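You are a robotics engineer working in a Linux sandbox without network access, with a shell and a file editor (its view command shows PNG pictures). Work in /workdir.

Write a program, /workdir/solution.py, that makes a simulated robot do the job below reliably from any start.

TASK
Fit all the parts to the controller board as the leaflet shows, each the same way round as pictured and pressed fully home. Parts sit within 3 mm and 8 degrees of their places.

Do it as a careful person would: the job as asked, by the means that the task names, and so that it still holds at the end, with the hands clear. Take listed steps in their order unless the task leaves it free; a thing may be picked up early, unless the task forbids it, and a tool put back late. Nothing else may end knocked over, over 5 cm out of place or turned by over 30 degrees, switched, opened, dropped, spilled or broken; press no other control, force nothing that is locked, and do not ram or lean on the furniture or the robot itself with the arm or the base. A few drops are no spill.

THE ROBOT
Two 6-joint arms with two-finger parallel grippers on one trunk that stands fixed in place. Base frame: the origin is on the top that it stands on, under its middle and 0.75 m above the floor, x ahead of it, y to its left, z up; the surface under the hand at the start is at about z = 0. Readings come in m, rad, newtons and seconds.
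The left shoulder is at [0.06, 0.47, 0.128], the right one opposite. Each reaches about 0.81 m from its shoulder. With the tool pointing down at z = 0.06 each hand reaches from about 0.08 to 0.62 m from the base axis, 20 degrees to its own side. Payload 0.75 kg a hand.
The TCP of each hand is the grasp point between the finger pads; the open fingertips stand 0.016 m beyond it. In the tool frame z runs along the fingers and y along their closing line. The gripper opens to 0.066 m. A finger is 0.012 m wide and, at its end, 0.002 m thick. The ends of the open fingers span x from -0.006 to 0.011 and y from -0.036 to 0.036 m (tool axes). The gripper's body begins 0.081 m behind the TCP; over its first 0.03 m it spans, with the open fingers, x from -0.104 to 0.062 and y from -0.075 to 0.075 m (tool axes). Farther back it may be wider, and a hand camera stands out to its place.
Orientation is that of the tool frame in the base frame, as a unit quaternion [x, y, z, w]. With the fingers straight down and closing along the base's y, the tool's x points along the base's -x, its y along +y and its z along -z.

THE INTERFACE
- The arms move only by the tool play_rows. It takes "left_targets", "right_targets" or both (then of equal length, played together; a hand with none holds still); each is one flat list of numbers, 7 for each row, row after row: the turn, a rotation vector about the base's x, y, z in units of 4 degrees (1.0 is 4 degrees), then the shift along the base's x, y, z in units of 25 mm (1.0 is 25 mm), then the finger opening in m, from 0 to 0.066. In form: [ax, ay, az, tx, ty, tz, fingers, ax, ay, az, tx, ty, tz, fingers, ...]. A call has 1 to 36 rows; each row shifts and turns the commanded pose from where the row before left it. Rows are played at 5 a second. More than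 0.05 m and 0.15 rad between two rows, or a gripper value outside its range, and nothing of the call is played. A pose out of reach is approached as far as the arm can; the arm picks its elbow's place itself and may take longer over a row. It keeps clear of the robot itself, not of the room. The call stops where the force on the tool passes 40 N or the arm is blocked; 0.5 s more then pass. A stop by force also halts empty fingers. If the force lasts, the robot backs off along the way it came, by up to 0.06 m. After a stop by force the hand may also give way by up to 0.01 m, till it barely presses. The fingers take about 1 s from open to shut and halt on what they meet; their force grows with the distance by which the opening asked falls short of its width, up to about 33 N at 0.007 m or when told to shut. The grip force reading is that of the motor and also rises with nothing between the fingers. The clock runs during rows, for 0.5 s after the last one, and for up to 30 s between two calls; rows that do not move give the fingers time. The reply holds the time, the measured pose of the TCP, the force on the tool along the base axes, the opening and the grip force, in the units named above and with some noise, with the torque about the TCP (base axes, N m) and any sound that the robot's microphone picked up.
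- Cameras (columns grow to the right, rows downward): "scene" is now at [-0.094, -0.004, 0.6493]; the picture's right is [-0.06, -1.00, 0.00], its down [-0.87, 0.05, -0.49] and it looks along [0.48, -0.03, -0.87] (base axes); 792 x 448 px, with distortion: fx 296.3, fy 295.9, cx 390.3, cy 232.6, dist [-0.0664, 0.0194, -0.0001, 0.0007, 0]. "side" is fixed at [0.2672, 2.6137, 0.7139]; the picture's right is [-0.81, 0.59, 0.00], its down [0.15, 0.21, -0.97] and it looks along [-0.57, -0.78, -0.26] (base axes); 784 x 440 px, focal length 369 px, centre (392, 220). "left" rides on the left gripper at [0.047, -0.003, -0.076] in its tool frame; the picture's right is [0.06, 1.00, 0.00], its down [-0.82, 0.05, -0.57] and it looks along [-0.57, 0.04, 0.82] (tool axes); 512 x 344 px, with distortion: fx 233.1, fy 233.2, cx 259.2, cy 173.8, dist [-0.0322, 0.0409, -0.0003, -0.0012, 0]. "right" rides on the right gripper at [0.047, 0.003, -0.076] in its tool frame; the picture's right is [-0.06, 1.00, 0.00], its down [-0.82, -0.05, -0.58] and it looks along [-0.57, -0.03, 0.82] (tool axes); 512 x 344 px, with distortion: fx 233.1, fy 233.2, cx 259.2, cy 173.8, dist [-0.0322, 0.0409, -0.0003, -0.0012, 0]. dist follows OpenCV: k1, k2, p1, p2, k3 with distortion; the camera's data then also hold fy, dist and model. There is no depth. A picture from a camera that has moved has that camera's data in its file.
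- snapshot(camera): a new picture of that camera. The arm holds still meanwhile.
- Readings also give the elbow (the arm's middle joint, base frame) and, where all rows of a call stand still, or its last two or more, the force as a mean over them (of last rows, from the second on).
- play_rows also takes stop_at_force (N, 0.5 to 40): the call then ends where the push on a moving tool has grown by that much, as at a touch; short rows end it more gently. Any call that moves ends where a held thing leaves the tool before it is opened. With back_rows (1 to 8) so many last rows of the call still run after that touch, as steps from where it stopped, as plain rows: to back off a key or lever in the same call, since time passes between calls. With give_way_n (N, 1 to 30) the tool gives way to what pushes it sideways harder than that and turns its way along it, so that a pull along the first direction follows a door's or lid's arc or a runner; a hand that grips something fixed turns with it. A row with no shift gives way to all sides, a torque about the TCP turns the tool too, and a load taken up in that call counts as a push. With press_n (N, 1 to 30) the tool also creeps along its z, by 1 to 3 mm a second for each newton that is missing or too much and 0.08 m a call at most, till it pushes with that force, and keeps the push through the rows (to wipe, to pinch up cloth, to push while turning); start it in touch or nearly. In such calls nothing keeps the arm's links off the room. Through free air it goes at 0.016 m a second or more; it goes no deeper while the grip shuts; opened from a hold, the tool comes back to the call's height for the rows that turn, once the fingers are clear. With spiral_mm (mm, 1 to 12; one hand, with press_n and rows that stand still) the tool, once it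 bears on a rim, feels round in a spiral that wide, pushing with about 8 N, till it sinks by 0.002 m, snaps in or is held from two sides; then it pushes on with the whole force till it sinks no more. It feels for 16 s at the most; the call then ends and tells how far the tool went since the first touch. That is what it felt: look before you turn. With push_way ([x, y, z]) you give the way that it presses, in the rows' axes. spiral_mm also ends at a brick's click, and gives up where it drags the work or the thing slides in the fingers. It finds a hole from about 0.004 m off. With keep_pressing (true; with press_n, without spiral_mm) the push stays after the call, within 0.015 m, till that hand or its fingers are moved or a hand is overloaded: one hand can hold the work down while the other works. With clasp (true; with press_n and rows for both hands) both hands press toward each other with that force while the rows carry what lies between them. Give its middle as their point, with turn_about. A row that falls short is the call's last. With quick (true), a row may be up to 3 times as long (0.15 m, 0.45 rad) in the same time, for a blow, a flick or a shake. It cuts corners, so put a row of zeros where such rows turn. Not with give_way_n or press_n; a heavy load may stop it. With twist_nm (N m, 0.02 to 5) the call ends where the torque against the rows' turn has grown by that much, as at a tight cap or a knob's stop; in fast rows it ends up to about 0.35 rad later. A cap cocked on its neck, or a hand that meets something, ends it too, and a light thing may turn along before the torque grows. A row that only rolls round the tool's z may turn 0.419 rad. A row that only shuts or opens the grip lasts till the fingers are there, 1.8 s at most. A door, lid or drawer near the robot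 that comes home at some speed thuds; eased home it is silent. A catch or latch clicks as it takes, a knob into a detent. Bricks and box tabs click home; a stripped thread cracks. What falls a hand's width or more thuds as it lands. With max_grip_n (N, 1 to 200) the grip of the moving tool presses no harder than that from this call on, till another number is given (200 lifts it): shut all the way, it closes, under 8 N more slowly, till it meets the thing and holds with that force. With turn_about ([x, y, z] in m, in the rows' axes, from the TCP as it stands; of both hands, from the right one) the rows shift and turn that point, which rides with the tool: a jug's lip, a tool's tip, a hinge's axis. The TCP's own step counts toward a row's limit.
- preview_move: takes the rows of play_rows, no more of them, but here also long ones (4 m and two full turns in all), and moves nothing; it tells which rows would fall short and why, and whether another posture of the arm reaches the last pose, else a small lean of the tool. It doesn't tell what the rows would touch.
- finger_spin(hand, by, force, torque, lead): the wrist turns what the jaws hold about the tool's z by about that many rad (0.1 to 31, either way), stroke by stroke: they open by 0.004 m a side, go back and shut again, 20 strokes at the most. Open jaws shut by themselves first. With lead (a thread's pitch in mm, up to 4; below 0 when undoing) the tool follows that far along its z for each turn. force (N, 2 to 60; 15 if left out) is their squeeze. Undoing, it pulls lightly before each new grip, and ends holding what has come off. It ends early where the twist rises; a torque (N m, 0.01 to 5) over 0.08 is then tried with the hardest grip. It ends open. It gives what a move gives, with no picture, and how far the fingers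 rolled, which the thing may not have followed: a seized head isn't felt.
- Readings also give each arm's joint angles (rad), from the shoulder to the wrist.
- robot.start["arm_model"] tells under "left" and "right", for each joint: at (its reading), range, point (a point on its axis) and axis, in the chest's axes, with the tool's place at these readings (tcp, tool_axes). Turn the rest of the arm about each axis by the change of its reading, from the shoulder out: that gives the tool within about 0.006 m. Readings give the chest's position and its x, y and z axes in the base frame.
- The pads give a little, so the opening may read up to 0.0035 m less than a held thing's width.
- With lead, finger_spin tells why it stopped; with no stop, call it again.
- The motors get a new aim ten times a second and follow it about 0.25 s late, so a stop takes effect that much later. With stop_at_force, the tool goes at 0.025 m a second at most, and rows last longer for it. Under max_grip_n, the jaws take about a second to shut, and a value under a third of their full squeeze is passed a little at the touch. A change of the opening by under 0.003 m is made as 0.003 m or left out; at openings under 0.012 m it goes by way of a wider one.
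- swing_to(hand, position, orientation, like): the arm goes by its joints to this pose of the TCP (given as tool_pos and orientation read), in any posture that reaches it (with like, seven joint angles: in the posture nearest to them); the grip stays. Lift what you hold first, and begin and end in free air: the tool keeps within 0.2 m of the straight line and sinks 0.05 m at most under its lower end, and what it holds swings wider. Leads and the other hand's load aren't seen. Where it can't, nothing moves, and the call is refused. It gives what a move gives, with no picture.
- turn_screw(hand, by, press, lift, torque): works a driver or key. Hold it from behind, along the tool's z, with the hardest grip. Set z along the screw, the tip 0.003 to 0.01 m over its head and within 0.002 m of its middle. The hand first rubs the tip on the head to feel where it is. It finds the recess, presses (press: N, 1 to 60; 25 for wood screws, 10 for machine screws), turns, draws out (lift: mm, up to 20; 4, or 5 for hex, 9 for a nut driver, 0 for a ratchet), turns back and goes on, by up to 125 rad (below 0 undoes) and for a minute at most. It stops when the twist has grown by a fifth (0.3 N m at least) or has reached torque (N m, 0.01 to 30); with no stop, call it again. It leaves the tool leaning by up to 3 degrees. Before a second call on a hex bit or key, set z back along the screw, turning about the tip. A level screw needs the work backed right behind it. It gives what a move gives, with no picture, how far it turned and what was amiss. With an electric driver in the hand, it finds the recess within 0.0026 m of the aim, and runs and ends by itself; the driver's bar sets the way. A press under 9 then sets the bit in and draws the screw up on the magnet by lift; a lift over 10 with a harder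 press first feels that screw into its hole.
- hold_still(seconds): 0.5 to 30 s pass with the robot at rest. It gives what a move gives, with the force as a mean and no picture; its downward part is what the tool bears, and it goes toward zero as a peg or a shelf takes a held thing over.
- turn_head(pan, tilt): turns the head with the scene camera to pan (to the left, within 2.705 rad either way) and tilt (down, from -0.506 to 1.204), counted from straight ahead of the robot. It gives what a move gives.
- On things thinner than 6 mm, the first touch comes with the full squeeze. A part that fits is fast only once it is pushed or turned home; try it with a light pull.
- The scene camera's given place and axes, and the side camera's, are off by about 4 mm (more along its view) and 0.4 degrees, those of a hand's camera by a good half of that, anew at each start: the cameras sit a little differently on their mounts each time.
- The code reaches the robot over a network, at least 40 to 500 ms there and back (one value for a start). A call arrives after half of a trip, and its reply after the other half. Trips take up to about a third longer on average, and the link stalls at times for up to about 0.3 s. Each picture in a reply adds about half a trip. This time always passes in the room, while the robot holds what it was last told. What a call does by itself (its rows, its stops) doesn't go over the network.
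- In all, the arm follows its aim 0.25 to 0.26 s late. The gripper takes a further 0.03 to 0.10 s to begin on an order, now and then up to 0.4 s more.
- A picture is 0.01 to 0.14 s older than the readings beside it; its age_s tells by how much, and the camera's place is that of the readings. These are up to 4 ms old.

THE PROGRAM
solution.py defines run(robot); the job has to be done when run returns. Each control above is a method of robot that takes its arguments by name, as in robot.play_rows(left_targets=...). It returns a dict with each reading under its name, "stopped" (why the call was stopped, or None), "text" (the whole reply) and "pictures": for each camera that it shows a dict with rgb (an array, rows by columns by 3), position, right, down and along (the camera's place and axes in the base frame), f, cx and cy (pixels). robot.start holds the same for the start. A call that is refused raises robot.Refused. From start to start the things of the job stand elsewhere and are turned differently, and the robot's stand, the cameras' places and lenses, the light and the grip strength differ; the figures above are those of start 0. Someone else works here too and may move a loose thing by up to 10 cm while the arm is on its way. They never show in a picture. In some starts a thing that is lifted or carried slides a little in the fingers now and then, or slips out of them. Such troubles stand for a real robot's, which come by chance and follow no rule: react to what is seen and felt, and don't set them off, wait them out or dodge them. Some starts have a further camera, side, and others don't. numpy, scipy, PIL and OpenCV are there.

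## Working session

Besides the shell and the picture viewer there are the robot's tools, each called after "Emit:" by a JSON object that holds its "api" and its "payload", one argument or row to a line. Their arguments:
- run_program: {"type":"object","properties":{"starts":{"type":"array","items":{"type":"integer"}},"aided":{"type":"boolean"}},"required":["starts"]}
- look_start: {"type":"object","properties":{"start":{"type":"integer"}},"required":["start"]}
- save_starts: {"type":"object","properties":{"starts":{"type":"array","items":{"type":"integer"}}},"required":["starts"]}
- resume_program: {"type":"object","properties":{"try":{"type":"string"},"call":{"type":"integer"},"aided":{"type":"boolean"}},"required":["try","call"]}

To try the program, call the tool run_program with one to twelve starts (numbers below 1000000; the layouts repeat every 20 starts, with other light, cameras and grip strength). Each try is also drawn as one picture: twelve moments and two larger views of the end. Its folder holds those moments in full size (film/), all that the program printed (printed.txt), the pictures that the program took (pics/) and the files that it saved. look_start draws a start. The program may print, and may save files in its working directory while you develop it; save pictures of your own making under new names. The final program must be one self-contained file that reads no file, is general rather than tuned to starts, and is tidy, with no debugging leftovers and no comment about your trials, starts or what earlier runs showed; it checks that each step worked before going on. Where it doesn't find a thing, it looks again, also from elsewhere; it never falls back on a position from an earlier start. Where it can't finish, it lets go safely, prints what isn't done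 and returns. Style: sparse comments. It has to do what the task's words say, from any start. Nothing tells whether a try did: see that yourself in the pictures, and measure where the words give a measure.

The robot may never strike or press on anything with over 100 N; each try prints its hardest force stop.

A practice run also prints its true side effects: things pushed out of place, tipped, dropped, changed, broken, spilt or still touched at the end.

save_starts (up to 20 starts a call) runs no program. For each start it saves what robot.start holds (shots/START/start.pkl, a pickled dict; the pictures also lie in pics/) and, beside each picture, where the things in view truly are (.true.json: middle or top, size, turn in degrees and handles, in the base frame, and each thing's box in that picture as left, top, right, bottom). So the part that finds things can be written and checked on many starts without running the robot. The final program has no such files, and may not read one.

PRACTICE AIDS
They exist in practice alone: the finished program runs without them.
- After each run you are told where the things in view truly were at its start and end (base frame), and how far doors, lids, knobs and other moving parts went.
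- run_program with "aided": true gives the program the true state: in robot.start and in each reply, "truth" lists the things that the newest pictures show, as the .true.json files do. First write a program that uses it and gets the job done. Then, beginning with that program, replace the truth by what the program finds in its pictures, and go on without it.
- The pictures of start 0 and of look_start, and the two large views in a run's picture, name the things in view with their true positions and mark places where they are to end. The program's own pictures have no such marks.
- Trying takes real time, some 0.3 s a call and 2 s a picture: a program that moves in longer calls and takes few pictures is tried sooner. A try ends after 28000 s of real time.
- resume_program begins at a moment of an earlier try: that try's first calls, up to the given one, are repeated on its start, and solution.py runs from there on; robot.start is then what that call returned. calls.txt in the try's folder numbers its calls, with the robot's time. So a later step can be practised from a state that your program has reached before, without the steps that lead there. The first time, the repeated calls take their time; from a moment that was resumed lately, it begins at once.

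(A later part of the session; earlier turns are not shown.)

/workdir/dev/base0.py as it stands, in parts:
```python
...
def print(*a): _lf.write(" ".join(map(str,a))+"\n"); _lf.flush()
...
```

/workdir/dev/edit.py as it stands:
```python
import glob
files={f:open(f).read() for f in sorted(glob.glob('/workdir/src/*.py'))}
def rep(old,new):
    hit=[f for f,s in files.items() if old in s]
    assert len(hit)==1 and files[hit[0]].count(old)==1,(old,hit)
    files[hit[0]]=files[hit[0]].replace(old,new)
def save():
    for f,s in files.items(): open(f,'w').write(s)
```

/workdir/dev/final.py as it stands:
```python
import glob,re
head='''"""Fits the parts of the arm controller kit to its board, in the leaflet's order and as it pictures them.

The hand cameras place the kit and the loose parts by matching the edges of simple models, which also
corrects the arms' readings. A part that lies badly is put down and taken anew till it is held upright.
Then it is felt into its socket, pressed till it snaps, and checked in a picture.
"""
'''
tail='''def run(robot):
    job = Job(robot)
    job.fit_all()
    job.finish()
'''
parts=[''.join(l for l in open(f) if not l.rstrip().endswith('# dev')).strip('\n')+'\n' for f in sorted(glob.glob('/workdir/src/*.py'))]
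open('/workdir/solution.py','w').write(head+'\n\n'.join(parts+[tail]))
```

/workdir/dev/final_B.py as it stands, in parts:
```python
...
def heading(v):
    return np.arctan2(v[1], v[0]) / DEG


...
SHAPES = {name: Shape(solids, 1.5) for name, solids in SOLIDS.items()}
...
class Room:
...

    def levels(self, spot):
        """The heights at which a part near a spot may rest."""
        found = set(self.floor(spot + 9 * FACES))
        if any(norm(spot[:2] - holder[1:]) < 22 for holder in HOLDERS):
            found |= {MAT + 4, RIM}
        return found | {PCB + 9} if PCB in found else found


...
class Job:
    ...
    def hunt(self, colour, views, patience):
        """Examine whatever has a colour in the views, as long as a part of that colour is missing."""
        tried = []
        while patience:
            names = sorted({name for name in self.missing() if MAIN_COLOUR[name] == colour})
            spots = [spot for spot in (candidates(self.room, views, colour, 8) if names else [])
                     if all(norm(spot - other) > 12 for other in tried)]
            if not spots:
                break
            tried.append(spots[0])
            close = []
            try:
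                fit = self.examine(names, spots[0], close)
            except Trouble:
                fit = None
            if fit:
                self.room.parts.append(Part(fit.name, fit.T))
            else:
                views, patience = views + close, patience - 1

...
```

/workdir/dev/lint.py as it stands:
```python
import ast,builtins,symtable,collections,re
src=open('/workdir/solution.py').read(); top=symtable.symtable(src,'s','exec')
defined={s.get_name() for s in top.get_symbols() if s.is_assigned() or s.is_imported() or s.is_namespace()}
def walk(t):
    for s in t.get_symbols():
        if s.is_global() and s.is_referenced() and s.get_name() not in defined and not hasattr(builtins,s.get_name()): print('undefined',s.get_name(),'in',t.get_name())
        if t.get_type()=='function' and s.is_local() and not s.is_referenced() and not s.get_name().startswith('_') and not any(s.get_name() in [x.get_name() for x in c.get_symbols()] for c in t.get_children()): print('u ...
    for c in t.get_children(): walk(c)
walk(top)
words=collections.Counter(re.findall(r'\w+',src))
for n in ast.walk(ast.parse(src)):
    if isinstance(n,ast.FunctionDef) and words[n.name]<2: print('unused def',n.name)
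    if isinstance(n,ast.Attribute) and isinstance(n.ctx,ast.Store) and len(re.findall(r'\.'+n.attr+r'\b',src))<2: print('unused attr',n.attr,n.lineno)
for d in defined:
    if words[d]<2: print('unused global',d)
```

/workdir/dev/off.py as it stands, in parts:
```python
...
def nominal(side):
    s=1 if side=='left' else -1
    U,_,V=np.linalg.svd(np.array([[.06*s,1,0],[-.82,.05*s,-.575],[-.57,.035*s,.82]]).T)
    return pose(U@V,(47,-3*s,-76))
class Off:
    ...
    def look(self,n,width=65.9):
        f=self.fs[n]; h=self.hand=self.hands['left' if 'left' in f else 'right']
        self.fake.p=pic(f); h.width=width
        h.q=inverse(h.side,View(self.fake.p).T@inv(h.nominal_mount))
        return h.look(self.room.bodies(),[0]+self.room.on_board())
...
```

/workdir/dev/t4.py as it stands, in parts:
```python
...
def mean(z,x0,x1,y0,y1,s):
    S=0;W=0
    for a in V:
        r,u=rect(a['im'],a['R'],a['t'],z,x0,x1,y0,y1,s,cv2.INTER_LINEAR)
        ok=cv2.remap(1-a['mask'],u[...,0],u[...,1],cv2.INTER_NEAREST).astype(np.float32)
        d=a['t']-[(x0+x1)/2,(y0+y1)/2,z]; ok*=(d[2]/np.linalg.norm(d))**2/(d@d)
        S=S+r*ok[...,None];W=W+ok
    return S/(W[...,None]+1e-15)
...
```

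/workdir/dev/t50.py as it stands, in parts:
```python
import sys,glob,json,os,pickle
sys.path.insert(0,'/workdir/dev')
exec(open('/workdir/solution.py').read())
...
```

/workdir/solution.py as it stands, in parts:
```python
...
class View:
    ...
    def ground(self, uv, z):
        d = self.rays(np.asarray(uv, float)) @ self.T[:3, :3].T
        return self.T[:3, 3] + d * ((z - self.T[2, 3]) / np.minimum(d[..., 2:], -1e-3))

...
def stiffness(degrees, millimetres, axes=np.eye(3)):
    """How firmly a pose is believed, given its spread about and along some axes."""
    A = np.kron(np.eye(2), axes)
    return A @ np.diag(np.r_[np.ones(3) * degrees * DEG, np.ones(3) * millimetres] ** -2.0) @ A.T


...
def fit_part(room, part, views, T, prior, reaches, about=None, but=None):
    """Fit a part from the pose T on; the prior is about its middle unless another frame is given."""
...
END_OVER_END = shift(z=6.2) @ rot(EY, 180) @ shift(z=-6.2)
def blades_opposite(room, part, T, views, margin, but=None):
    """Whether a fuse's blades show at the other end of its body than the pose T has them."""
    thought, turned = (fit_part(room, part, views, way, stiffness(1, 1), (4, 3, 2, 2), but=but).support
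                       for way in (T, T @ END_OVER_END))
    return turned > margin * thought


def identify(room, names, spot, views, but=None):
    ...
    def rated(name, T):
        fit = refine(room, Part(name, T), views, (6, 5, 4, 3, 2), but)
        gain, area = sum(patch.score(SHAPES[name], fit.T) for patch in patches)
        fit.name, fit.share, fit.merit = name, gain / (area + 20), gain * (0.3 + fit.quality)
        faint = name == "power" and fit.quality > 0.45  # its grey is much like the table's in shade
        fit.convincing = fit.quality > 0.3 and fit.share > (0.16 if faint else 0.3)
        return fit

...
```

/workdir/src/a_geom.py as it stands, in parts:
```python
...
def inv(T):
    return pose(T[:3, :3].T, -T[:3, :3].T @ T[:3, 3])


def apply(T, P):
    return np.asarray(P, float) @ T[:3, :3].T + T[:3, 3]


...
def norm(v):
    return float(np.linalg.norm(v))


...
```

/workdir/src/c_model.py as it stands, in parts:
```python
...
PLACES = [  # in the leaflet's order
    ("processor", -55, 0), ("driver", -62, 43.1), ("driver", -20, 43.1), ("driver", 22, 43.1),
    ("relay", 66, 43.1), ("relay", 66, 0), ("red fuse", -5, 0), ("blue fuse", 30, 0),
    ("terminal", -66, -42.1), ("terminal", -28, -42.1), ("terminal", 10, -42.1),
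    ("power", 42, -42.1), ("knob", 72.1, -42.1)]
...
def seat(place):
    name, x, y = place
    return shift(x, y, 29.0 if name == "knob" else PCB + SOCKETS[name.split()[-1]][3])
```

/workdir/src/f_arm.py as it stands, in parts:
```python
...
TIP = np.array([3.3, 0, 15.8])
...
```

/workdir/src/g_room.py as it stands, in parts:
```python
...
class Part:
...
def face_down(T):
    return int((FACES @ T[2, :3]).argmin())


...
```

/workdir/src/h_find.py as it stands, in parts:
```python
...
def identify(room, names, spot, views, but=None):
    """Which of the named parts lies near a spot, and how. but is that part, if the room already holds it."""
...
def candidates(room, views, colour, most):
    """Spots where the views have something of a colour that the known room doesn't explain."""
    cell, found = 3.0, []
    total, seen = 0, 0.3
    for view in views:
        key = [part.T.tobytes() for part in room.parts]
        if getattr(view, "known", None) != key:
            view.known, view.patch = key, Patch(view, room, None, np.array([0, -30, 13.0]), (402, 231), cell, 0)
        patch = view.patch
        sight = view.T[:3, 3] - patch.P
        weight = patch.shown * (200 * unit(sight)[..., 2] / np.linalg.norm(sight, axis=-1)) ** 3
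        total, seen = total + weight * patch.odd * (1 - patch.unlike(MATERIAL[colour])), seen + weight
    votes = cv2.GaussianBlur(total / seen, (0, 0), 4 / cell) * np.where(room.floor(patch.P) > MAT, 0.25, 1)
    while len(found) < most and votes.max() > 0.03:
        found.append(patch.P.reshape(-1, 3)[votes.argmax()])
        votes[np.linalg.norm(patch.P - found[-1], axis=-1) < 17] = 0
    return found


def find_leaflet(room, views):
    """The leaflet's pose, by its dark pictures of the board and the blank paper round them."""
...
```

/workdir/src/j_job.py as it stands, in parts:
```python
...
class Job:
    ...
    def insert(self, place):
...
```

View /tmp/s1.png

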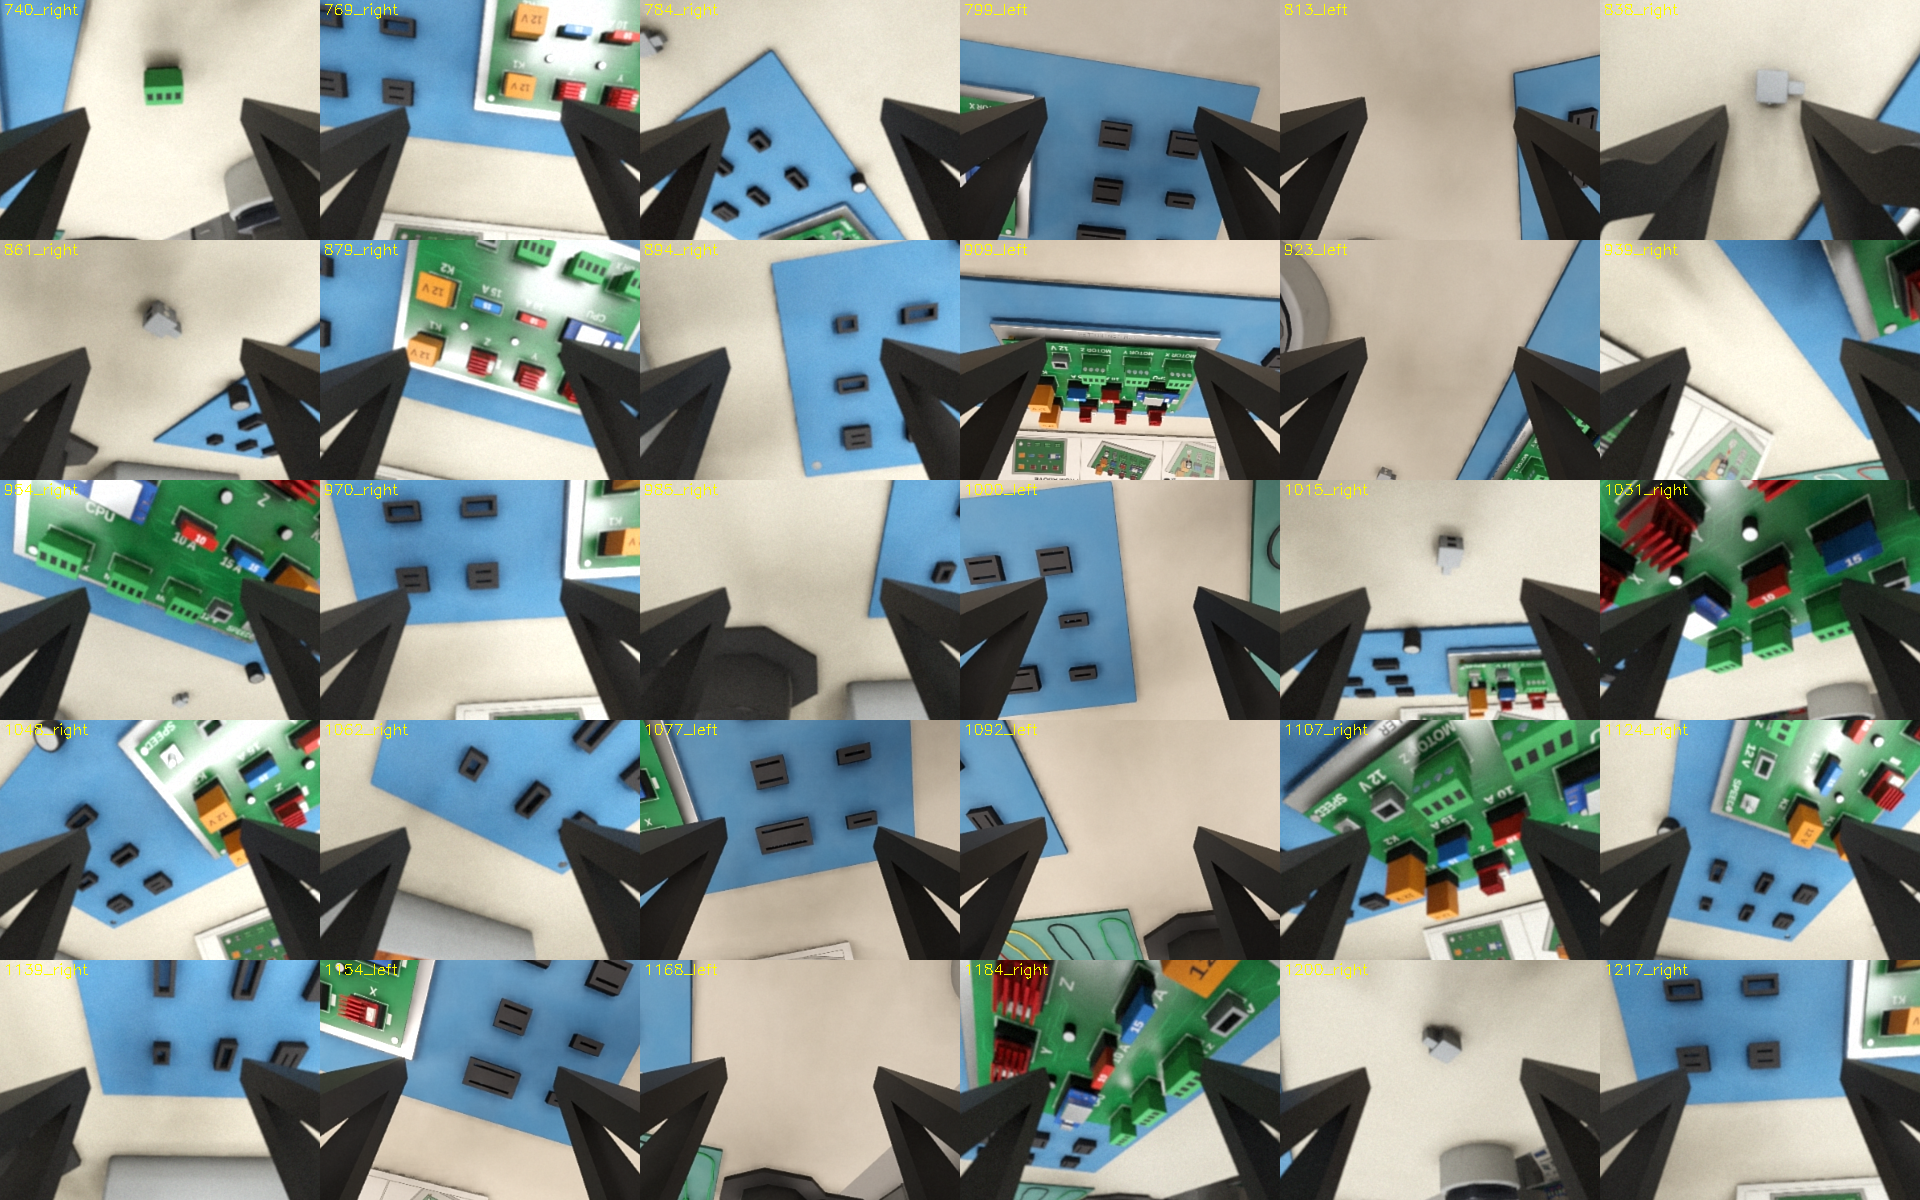

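View /tmp/s2.png

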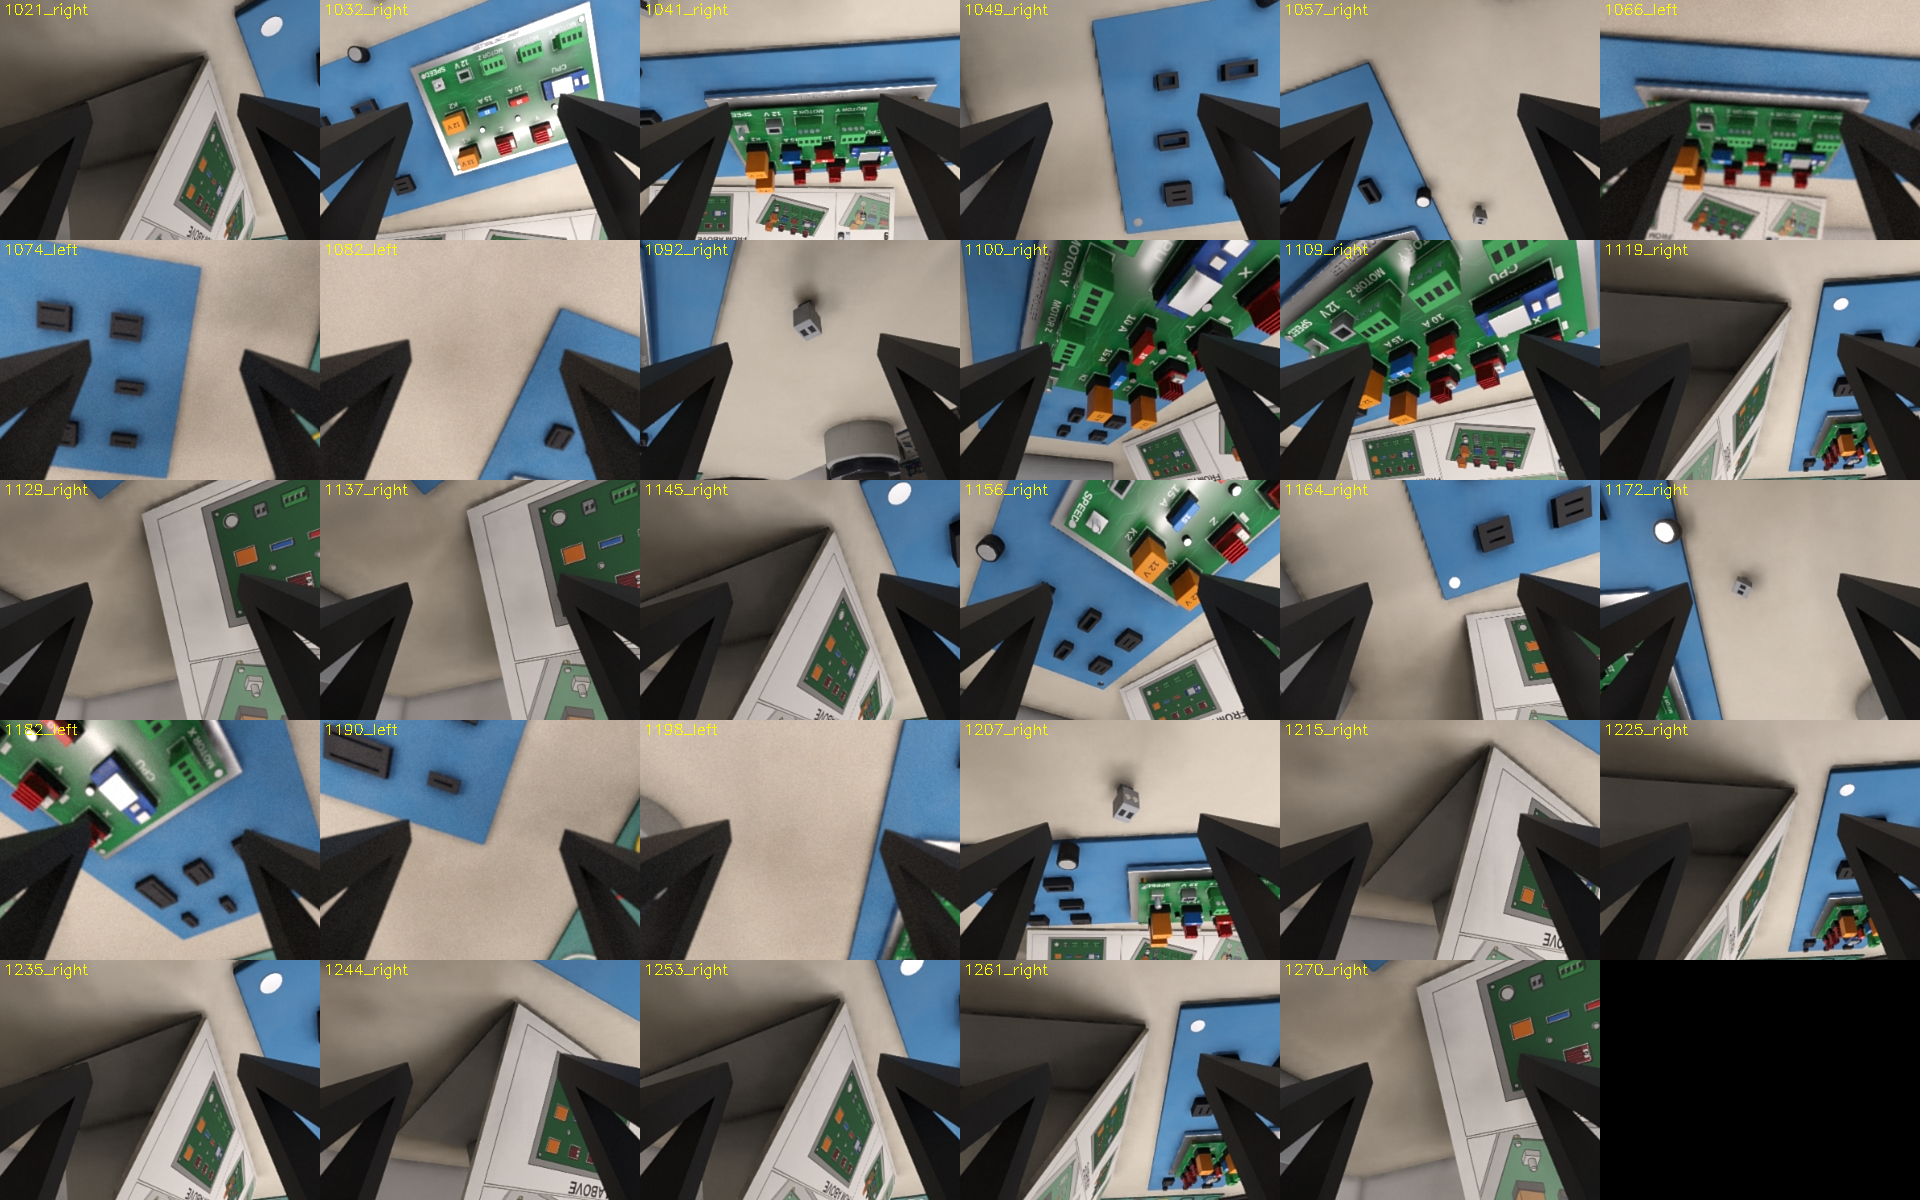

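```bash
cd /workdir; export OMP_NUM_THREADS=1; cat > /tmp/ed.py <<'E'
import sys; sys.path.insert(0,'/workdir/dev')
from edit import *
rep('''    while len(found) < most and votes.max() > 0.03:
''','''    behind = apply(inv(room.leaflet), patch.P)
    votes[(np.abs(behind[..., 0]) < 225) & (behind[..., 2] < 8)] = 0
    while len(found) < most and votes.max() > 0.03:
''')
save()
E
python3 /tmp/ed.py; python3 dev/final.py
cat > /tmp/t5.py <<'E'
import sys; sys.path.insert(0,'/workdir/dev')
from off import *
d=sys.argv[1]; o=Off(d); room=o.room
ns=list(o.fs); views=[o.look(n) for n in ns[:22]]
room.leaflet=find_leaflet(room,views)
for pl in PLACES[:11]:
    q=Part(pl[0],seat(pl)); q.place=pl; room.parts.append(q)
a,b=map(int,sys.argv[2].split('-')); ims=[]
seq=[n for n in ns if a<=n<=b]; vs={n:o.look(n) for n in seq}
print(d,'candidates',[s[:2].round().tolist() for s in candidates(room,list(vs.values()),'grey',8)])
def aim(v):  # where the fingers' axis meets the table
    T=v.T@inv(nominal('right')); p=apply(T,TIP); return p+T[:3,2]*(13-p[2])/T[2,2], (13-p[2])/T[2,2]
k=0
while k<len(seq)-1:
    (p,r),(p2,r2)=aim(vs[seq[k]]),aim(vs[seq[k+1]])
    if norm(p-p2)<9 and r<95 and r2<95:
        fit=identify(room,['power'],(p+p2)/2,[vs[seq[k]],vs[seq[k+1]]])
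        print(seq[k],p[:2].round(),'q %.2f share %.2f'%(fit.quality,fit.share),face_down(fit.T),fit.convincing,flush=True); k+=2
    else: k+=1
E
timeout 150 python3 /tmp/t5.py 046_start4205 848-1210 > /tmp/a.txt 2>&1 & timeout 150 python3 /tmp/t5.py 046_start5000 898-1215 > /tmp/b.txt 2>&1; wait; cat /tmp/a.txt /tmp/b.txt
```

```text
046_start4205 candidates [[132.0, -96.0], [93.0, -192.0], [102.0, -177.0], [6.0, -12.0], [-15.0, -15.0], [24.0, -12.0], [42.0, -12.0], [63.0, -21.0]]
856 [  87. -179.] q 0.49 share 0.28 0 True
861 [  94. -191.] q 0.42 share 0.20 0 False
865 [  95. -191.] q 0.41 share 0.21 0 False
869 [  94. -186.] q 0.45 share 0.25 0 False
932 [  98. -192.] q 0.37 share 0.21 0 False
947 [ -6. -11.] q 0.20 share 0.40 3 False
1015 [  97. -190.] q 0.47 share 0.22 0 True
1021 [ 102. -178.] q 0.42 share 0.25 0 False
1027 [  95. -190.] q 0.59 share 0.26 0 True
1031 [-14. -12.] q 0.18 share 0.04 5 False
1035 [-26. 123.] q 0.01 share -0.30 4 False
1097 [  96. -192.] q 0.52 share 0.22 0 True
1103 [ -1. 121.] q 0.01 share -0.29 4 False
1107 [ 26. -15.] q 0.16 share -0.15 3 False
1111 [61. 23.] q 0.25 share 0.00 3 False
1175 [  94. -185.] q 0.53 share 0.27 0 True
1179 [-46. 115.] q 0.01 share -0.28 4 False
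1184 [ -4. -12.] q 0.21 share 0.41 3 False
1188 [-10. -18.] q 0.10 share -0.24 5 False
1193 [ 101. -178.] q 0.49 share 0.26 0 True
1198 [  96. -191.] q 0.58 share 0.28 0 True
046_start5000 candidates [[147.0, -96.0], [300.0, 192.0], [99.0, -150.0], [297.0, 174.0], [294.0, 156.0], [315.0, 201.0], [291.0, 138.0], [315.0, 183.0]]
898 [ 105. -154.] q 0.53 share 0.23 5 True
903 [  97. -151.] q 0.55 share 0.27 5 True
907 [ 100. -148.] q 0.63 share 0.22 5 True
912 [  99. -152.] q 0.59 share 0.23 5 True
917 [ 61. -56.] q 0.11 share -0.05 0 False
977 [285. 155.] q 0.31 share 0.46 3 True
981 [270. 157.] q 0.20 share 0.49 5 False
985 [281. 172.] q 0.42 share 0.50 5 True
993 [291. 192.] q 0.23 share 0.45 3 False
1009 [249. 173.] q 0.10 share 0.00 3 False
1013 [277. 144.] q 0.20 share 0.49 5 False
1017 [281. 153.] q 0.13 share 0.59 5 False
1021 [282. 154.] q 0.16 share 0.45 3 False
1092 [  95. -149.] q 0.59 share 0.25 5 True
1096 [ -6. -12.] q 0.22 share 0.47 3 False
1105 [-28. -14.] q 0.16 share 0.23 3 False
1115 [286. 157.] q 0.15 share 0.52 5 False
1119 [280. 147.] q 0.15 share 0.54 5 False
1127 [272. 156.] q 0.13 share 0.54 5 False
1131 [279. 153.] q 0.24 share 0.51 5 False
1135 [278. 146.] q 0.19 share 0.60 5 False
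1139 [288. 176.] q 0.22 share 0.26 5 False
1204 [  91. -153.] q 0.58 share 0.22 5 True
1209 [  98. -149.] q 0.59 share 0.25 5 True
1213 [283. 162.] q 0.19 share 0.52 5 False
```

```bash
cd /workdir; export OMP_NUM_THREADS=1; cat > /tmp/ed.py <<'E'
import sys; sys.path.insert(0,'/workdir/dev')
from edit import *
rep('''    behind = apply(inv(room.leaflet), patch.P)
    votes[(np.abs(behind[..., 0]) < 225) & (behind[..., 2] < 8)] = 0
''','''    votes[room.under_leaflet(patch.P, 45)] *= 0.1
''')
rep('''    def levels(self, spot):
''','''    def under_leaflet(self, P, margin=8):
        """Whether points lie in the leaflet's dark stand, or within a margin beside it."""
        local = apply(inv(self.leaflet), P)
        return (np.abs(local[..., 0]) < 210 + margin) & (local[..., 2] < 8)

    def levels(self, spot):
''')
rep('''            if fit:
                self.room.parts.append''','''            if fit and not self.room.under_leaflet(apply(fit.T, SHAPES[fit.name].centre)):
                self.room.parts.append''')
rep('fit.quality > 0.45  # its grey','fit.quality > 0.38  # its grey')
save()
E
python3 /tmp/ed.py; python3 dev/final.py; python3 -m py_compile solution.py; python3 dev/lint.py | grep -E "undefined|attr|unused def|global"; awk 'length>120' solution.py; diff dev/final_B.py solution.py
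cat > /tmp/t6.py <<'E'
import sys; sys.path.insert(0,'/workdir/dev')
from off import *
for d,extra in [w.split(':') for w in sys.argv[1:]]:
    o=Off(d); room=o.room; ns=list(o.fs); views=[o.look(n) for n in ns[:22]]
    room.leaflet=find_leaflet(room,views)
    print(d,'foot',room.leaflet[:2,3].round(),'%.0f'%heading(room.leaflet[:3,0]),'grey',[s[:2].round().tolist() for s in candidates(room,views,'grey',3)],'red',[s[:2].round().tolist() for s in candidates(room,views,'red',4)])
    if extra:
        print([bool(room.under_leaflet(np.array(p,float))) for p in ((285,155,7),(281,172,10),(283,162,10),(-229,126,12),(97,-150,10),(200,100,10))])
        for pl in PLACES[:11]:
            q=Part(pl[0],seat(pl)); q.place=pl; room.parts.append(q)
        print([s[:2].round().tolist() for s in candidates(room,[o.look(n) for n in ns if 924<=n<=974],'grey',8)])
E
python3 /tmp/t6.py 046_start5000:x 046_start4205: > /tmp/a.txt 2>&1 & python3 /tmp/t6.py 046_start5102: 044_start2416: 044_start2517: > /tmp/b.txt 2>&1; wait; cat /tmp/a.txt /tmp/b.txt
```

```text
932a933,937
>     def under_leaflet(self, P, margin=8):
>         """Whether points lie in the leaflet's dark stand, or within a margin beside it."""
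>         local = apply(inv(self.leaflet), P)
>         return (np.abs(local[..., 0]) < 210 + margin) & (local[..., 2] < 8)
> 
1258a1264,1273
> END_OVER_END = shift(z=6.2) @ rot(EY, 180) @ shift(z=-6.2)
> 
> 
> def blades_opposite(room, part, T, views, margin, but=None):
>     """Whether a fuse's blades show at the other end of its body than the pose T has them."""
>     thought, turned = (fit_part(room, part, views, way, stiffness(1, 1), (4, 3, 2, 2), but=but).support
>                        for way in (T, T @ END_OVER_END))
>     return turned > margin * thought
> 
> 
1285c1300,1301
<         fit.convincing = fit.quality > 0.3 and fit.share > 0.3
---
>         faint = name == "power" and fit.quality > 0.38  # its grey is much like the table's in shade
>         fit.convincing = fit.quality > 0.3 and fit.share > (0.16 if faint else 0.3)
1294a1311,1313
>     if "fuse" in best.name and face_down(best.T) != UPRIGHT:
>         if blades_opposite(room, Part(best.name, best.T), best.T, views, 1.08, but):
>             best.T = best.T @ END_OVER_END
1362a1382
>     votes[room.under_leaflet(patch.P, 45)] *= 0.1
1671c1691
<             if fit:
---
>             if fit and not self.room.under_leaflet(apply(fit.T, SHAPES[fit.name].centre)):
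1725a1746,1748
>         if "fuse" in part.name and face_down(part.T) != UPRIGHT and blades_opposite(room, part, part.T, [view], 1.15):
>             part.T = part.T @ END_OVER_END
>             raise Trouble("lies the other way round")
1794a1818
>         bar = 1.3 * steady.support
1798c1822,1823
<                 fit = slid if slid.support > max(1.3 * steady.support, fit.support) else fit
---
>                 fit = slid if slid.support > max(bar, fit.support) else fit
>                 bar = max(bar, 1.25 * slid.support) if swing == 0 else bar
1939c1964
<             if plan and not self.load:
---
>             if plan and (not self.load or part.troubles > 1):
046_start5000 foot [ 67. 160.] -9 grey [[198.0, 66.0], [150.0, -96.0], [117.0, 18.0]] red [[-243.0, -15.0], [-228.0, 129.0], [132.0, 66.0], [-309.0, 42.0]]
[True, True, True, False, False, False]
[[147.0, -96.0], [99.0, -150.0], [375.0, 75.0], [36.0, -15.0], [144.0, -261.0], [18.0, -15.0], [-3.0, -15.0], [51.0, -24.0]]
046_start4205 foot [ -3. 198.] 1 grey [[132.0, -9.0], [186.0, -15.0], [132.0, -96.0]] red [[-321.0, 54.0], [-312.0, 27.0], [-132.0, 6.0], [45.0, 93.0]]
046_start5102 foot [-10. 136.] -1 grey [[132.0, 69.0], [180.0, -78.0], [144.0, -57.0]] red [[-324.0, -42.0], [-303.0, -18.0], [-147.0, 105.0], [-21.0, 120.0]]
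044_start2416 foot [  5. 169.] -10 grey [[264.0, -9.0], [174.0, -99.0], [261.0, 69.0]] red [[-312.0, 60.0], [-216.0, 9.0], [-6.0, 90.0], [-141.0, 93.0]]
044_start2517 foot [-77. 137.] 0 grey [[-234.0, 42.0], [-216.0, 42.0], [300.0, 42.0]] red [[-282.0, -21.0], [-315.0, 30.0], [-351.0, 72.0], [-138.0, 9.0]]
```

```bash
cd /workdir; export OMP_NUM_THREADS=1; sed -i 's/(local\[..., 2\] < 8)/(local[..., 2] < -5)/' src/*.py; python3 dev/final.py; grep -n -A4 "def under_leaflet" solution.py; python3 -m py_compile solution.py; python3 dev/lint.py | grep -E "undefined|attr|unused def|global"; awk 'length>120' solution.py
cat > /tmp/t7.py <<'E'
import sys; sys.path.insert(0,'/workdir/dev')
from off import *
o=Off('046_start4711'); room=o.room
vs=[o.look(n) for n in (448,451)]
r,g,b=vs[1].rgb.transpose(2,0,1); c=np.argwhere(((r>1.5*g)&(r>200))[:130,230:]).mean(0)[::-1]+(230,0)
fit=identify(room,['red fuse'],vs[1].ground(c,3),vs); print('blades toward',-fit.T[:2,2].round(2),fit.convincing)
part=Part('red fuse',fit.T@END_OVER_END); room.parts.append(part)
v=o.look(456,29); part.T=fit_part(room,part,[v],part.T,stiffness(np.array([0.7,0.7,2]),np.array([2,2,0.3])),(6,4,3,2,2)).T
print('wrong belief caught',blades_opposite(room,part,part.T,[v],1.15)); part.T=part.T@END_OVER_END
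print('right belief flipped',blades_opposite(room,part,part.T,[v],1.15))
fit=identify(room,['red fuse'],part.middle,vs,part); print('blades toward',-fit.T[:2,2].round(2),fit.convincing)
E
python3 /tmp/t6.py 046_start5000:x 046_start5102: > /tmp/a.txt 2>&1 & python3 /tmp/t7.py; wait; cat /tmp/a.txt; cp solution.py dev/final_C.py; md5sum solution.py
```

```text
933:    def under_leaflet(self, P, margin=8):
934-        """Whether points lie in the leaflet's dark stand, or within a margin beside it."""
935-        local = apply(inv(self.leaflet), P)
936-        return (np.abs(local[..., 0]) < 210 + margin) & (local[..., 2] < -5)
937-
blades toward [-0.87 -0.5 ] True
wrong belief caught True
right belief flipped False
blades toward [-0.87 -0.5 ] True
046_start5000 foot [ 67. 160.] -9 grey [[198.0, 66.0], [150.0, -96.0], [117.0, 18.0]] red [[-243.0, -15.0], [-228.0, 129.0], [132.0, 66.0], [-309.0, 42.0]]
[True, True, True, False, False, False]
[[147.0, -96.0], [99.0, -150.0], [279.0, 138.0], [375.0, 75.0], [36.0, -15.0], [144.0, -261.0], [18.0, -15.0], [-3.0, -15.0]]
046_start5102 foot [-10. 136.] -1 grey [[132.0, 69.0], [180.0, -78.0], [144.0, -57.0]] red [[-324.0, -42.0], [-303.0, -18.0], [-147.0, 105.0], [-21.0, 120.0]]
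c3e3c2d69fc11ab70661915e46cdc468  solution.py
```

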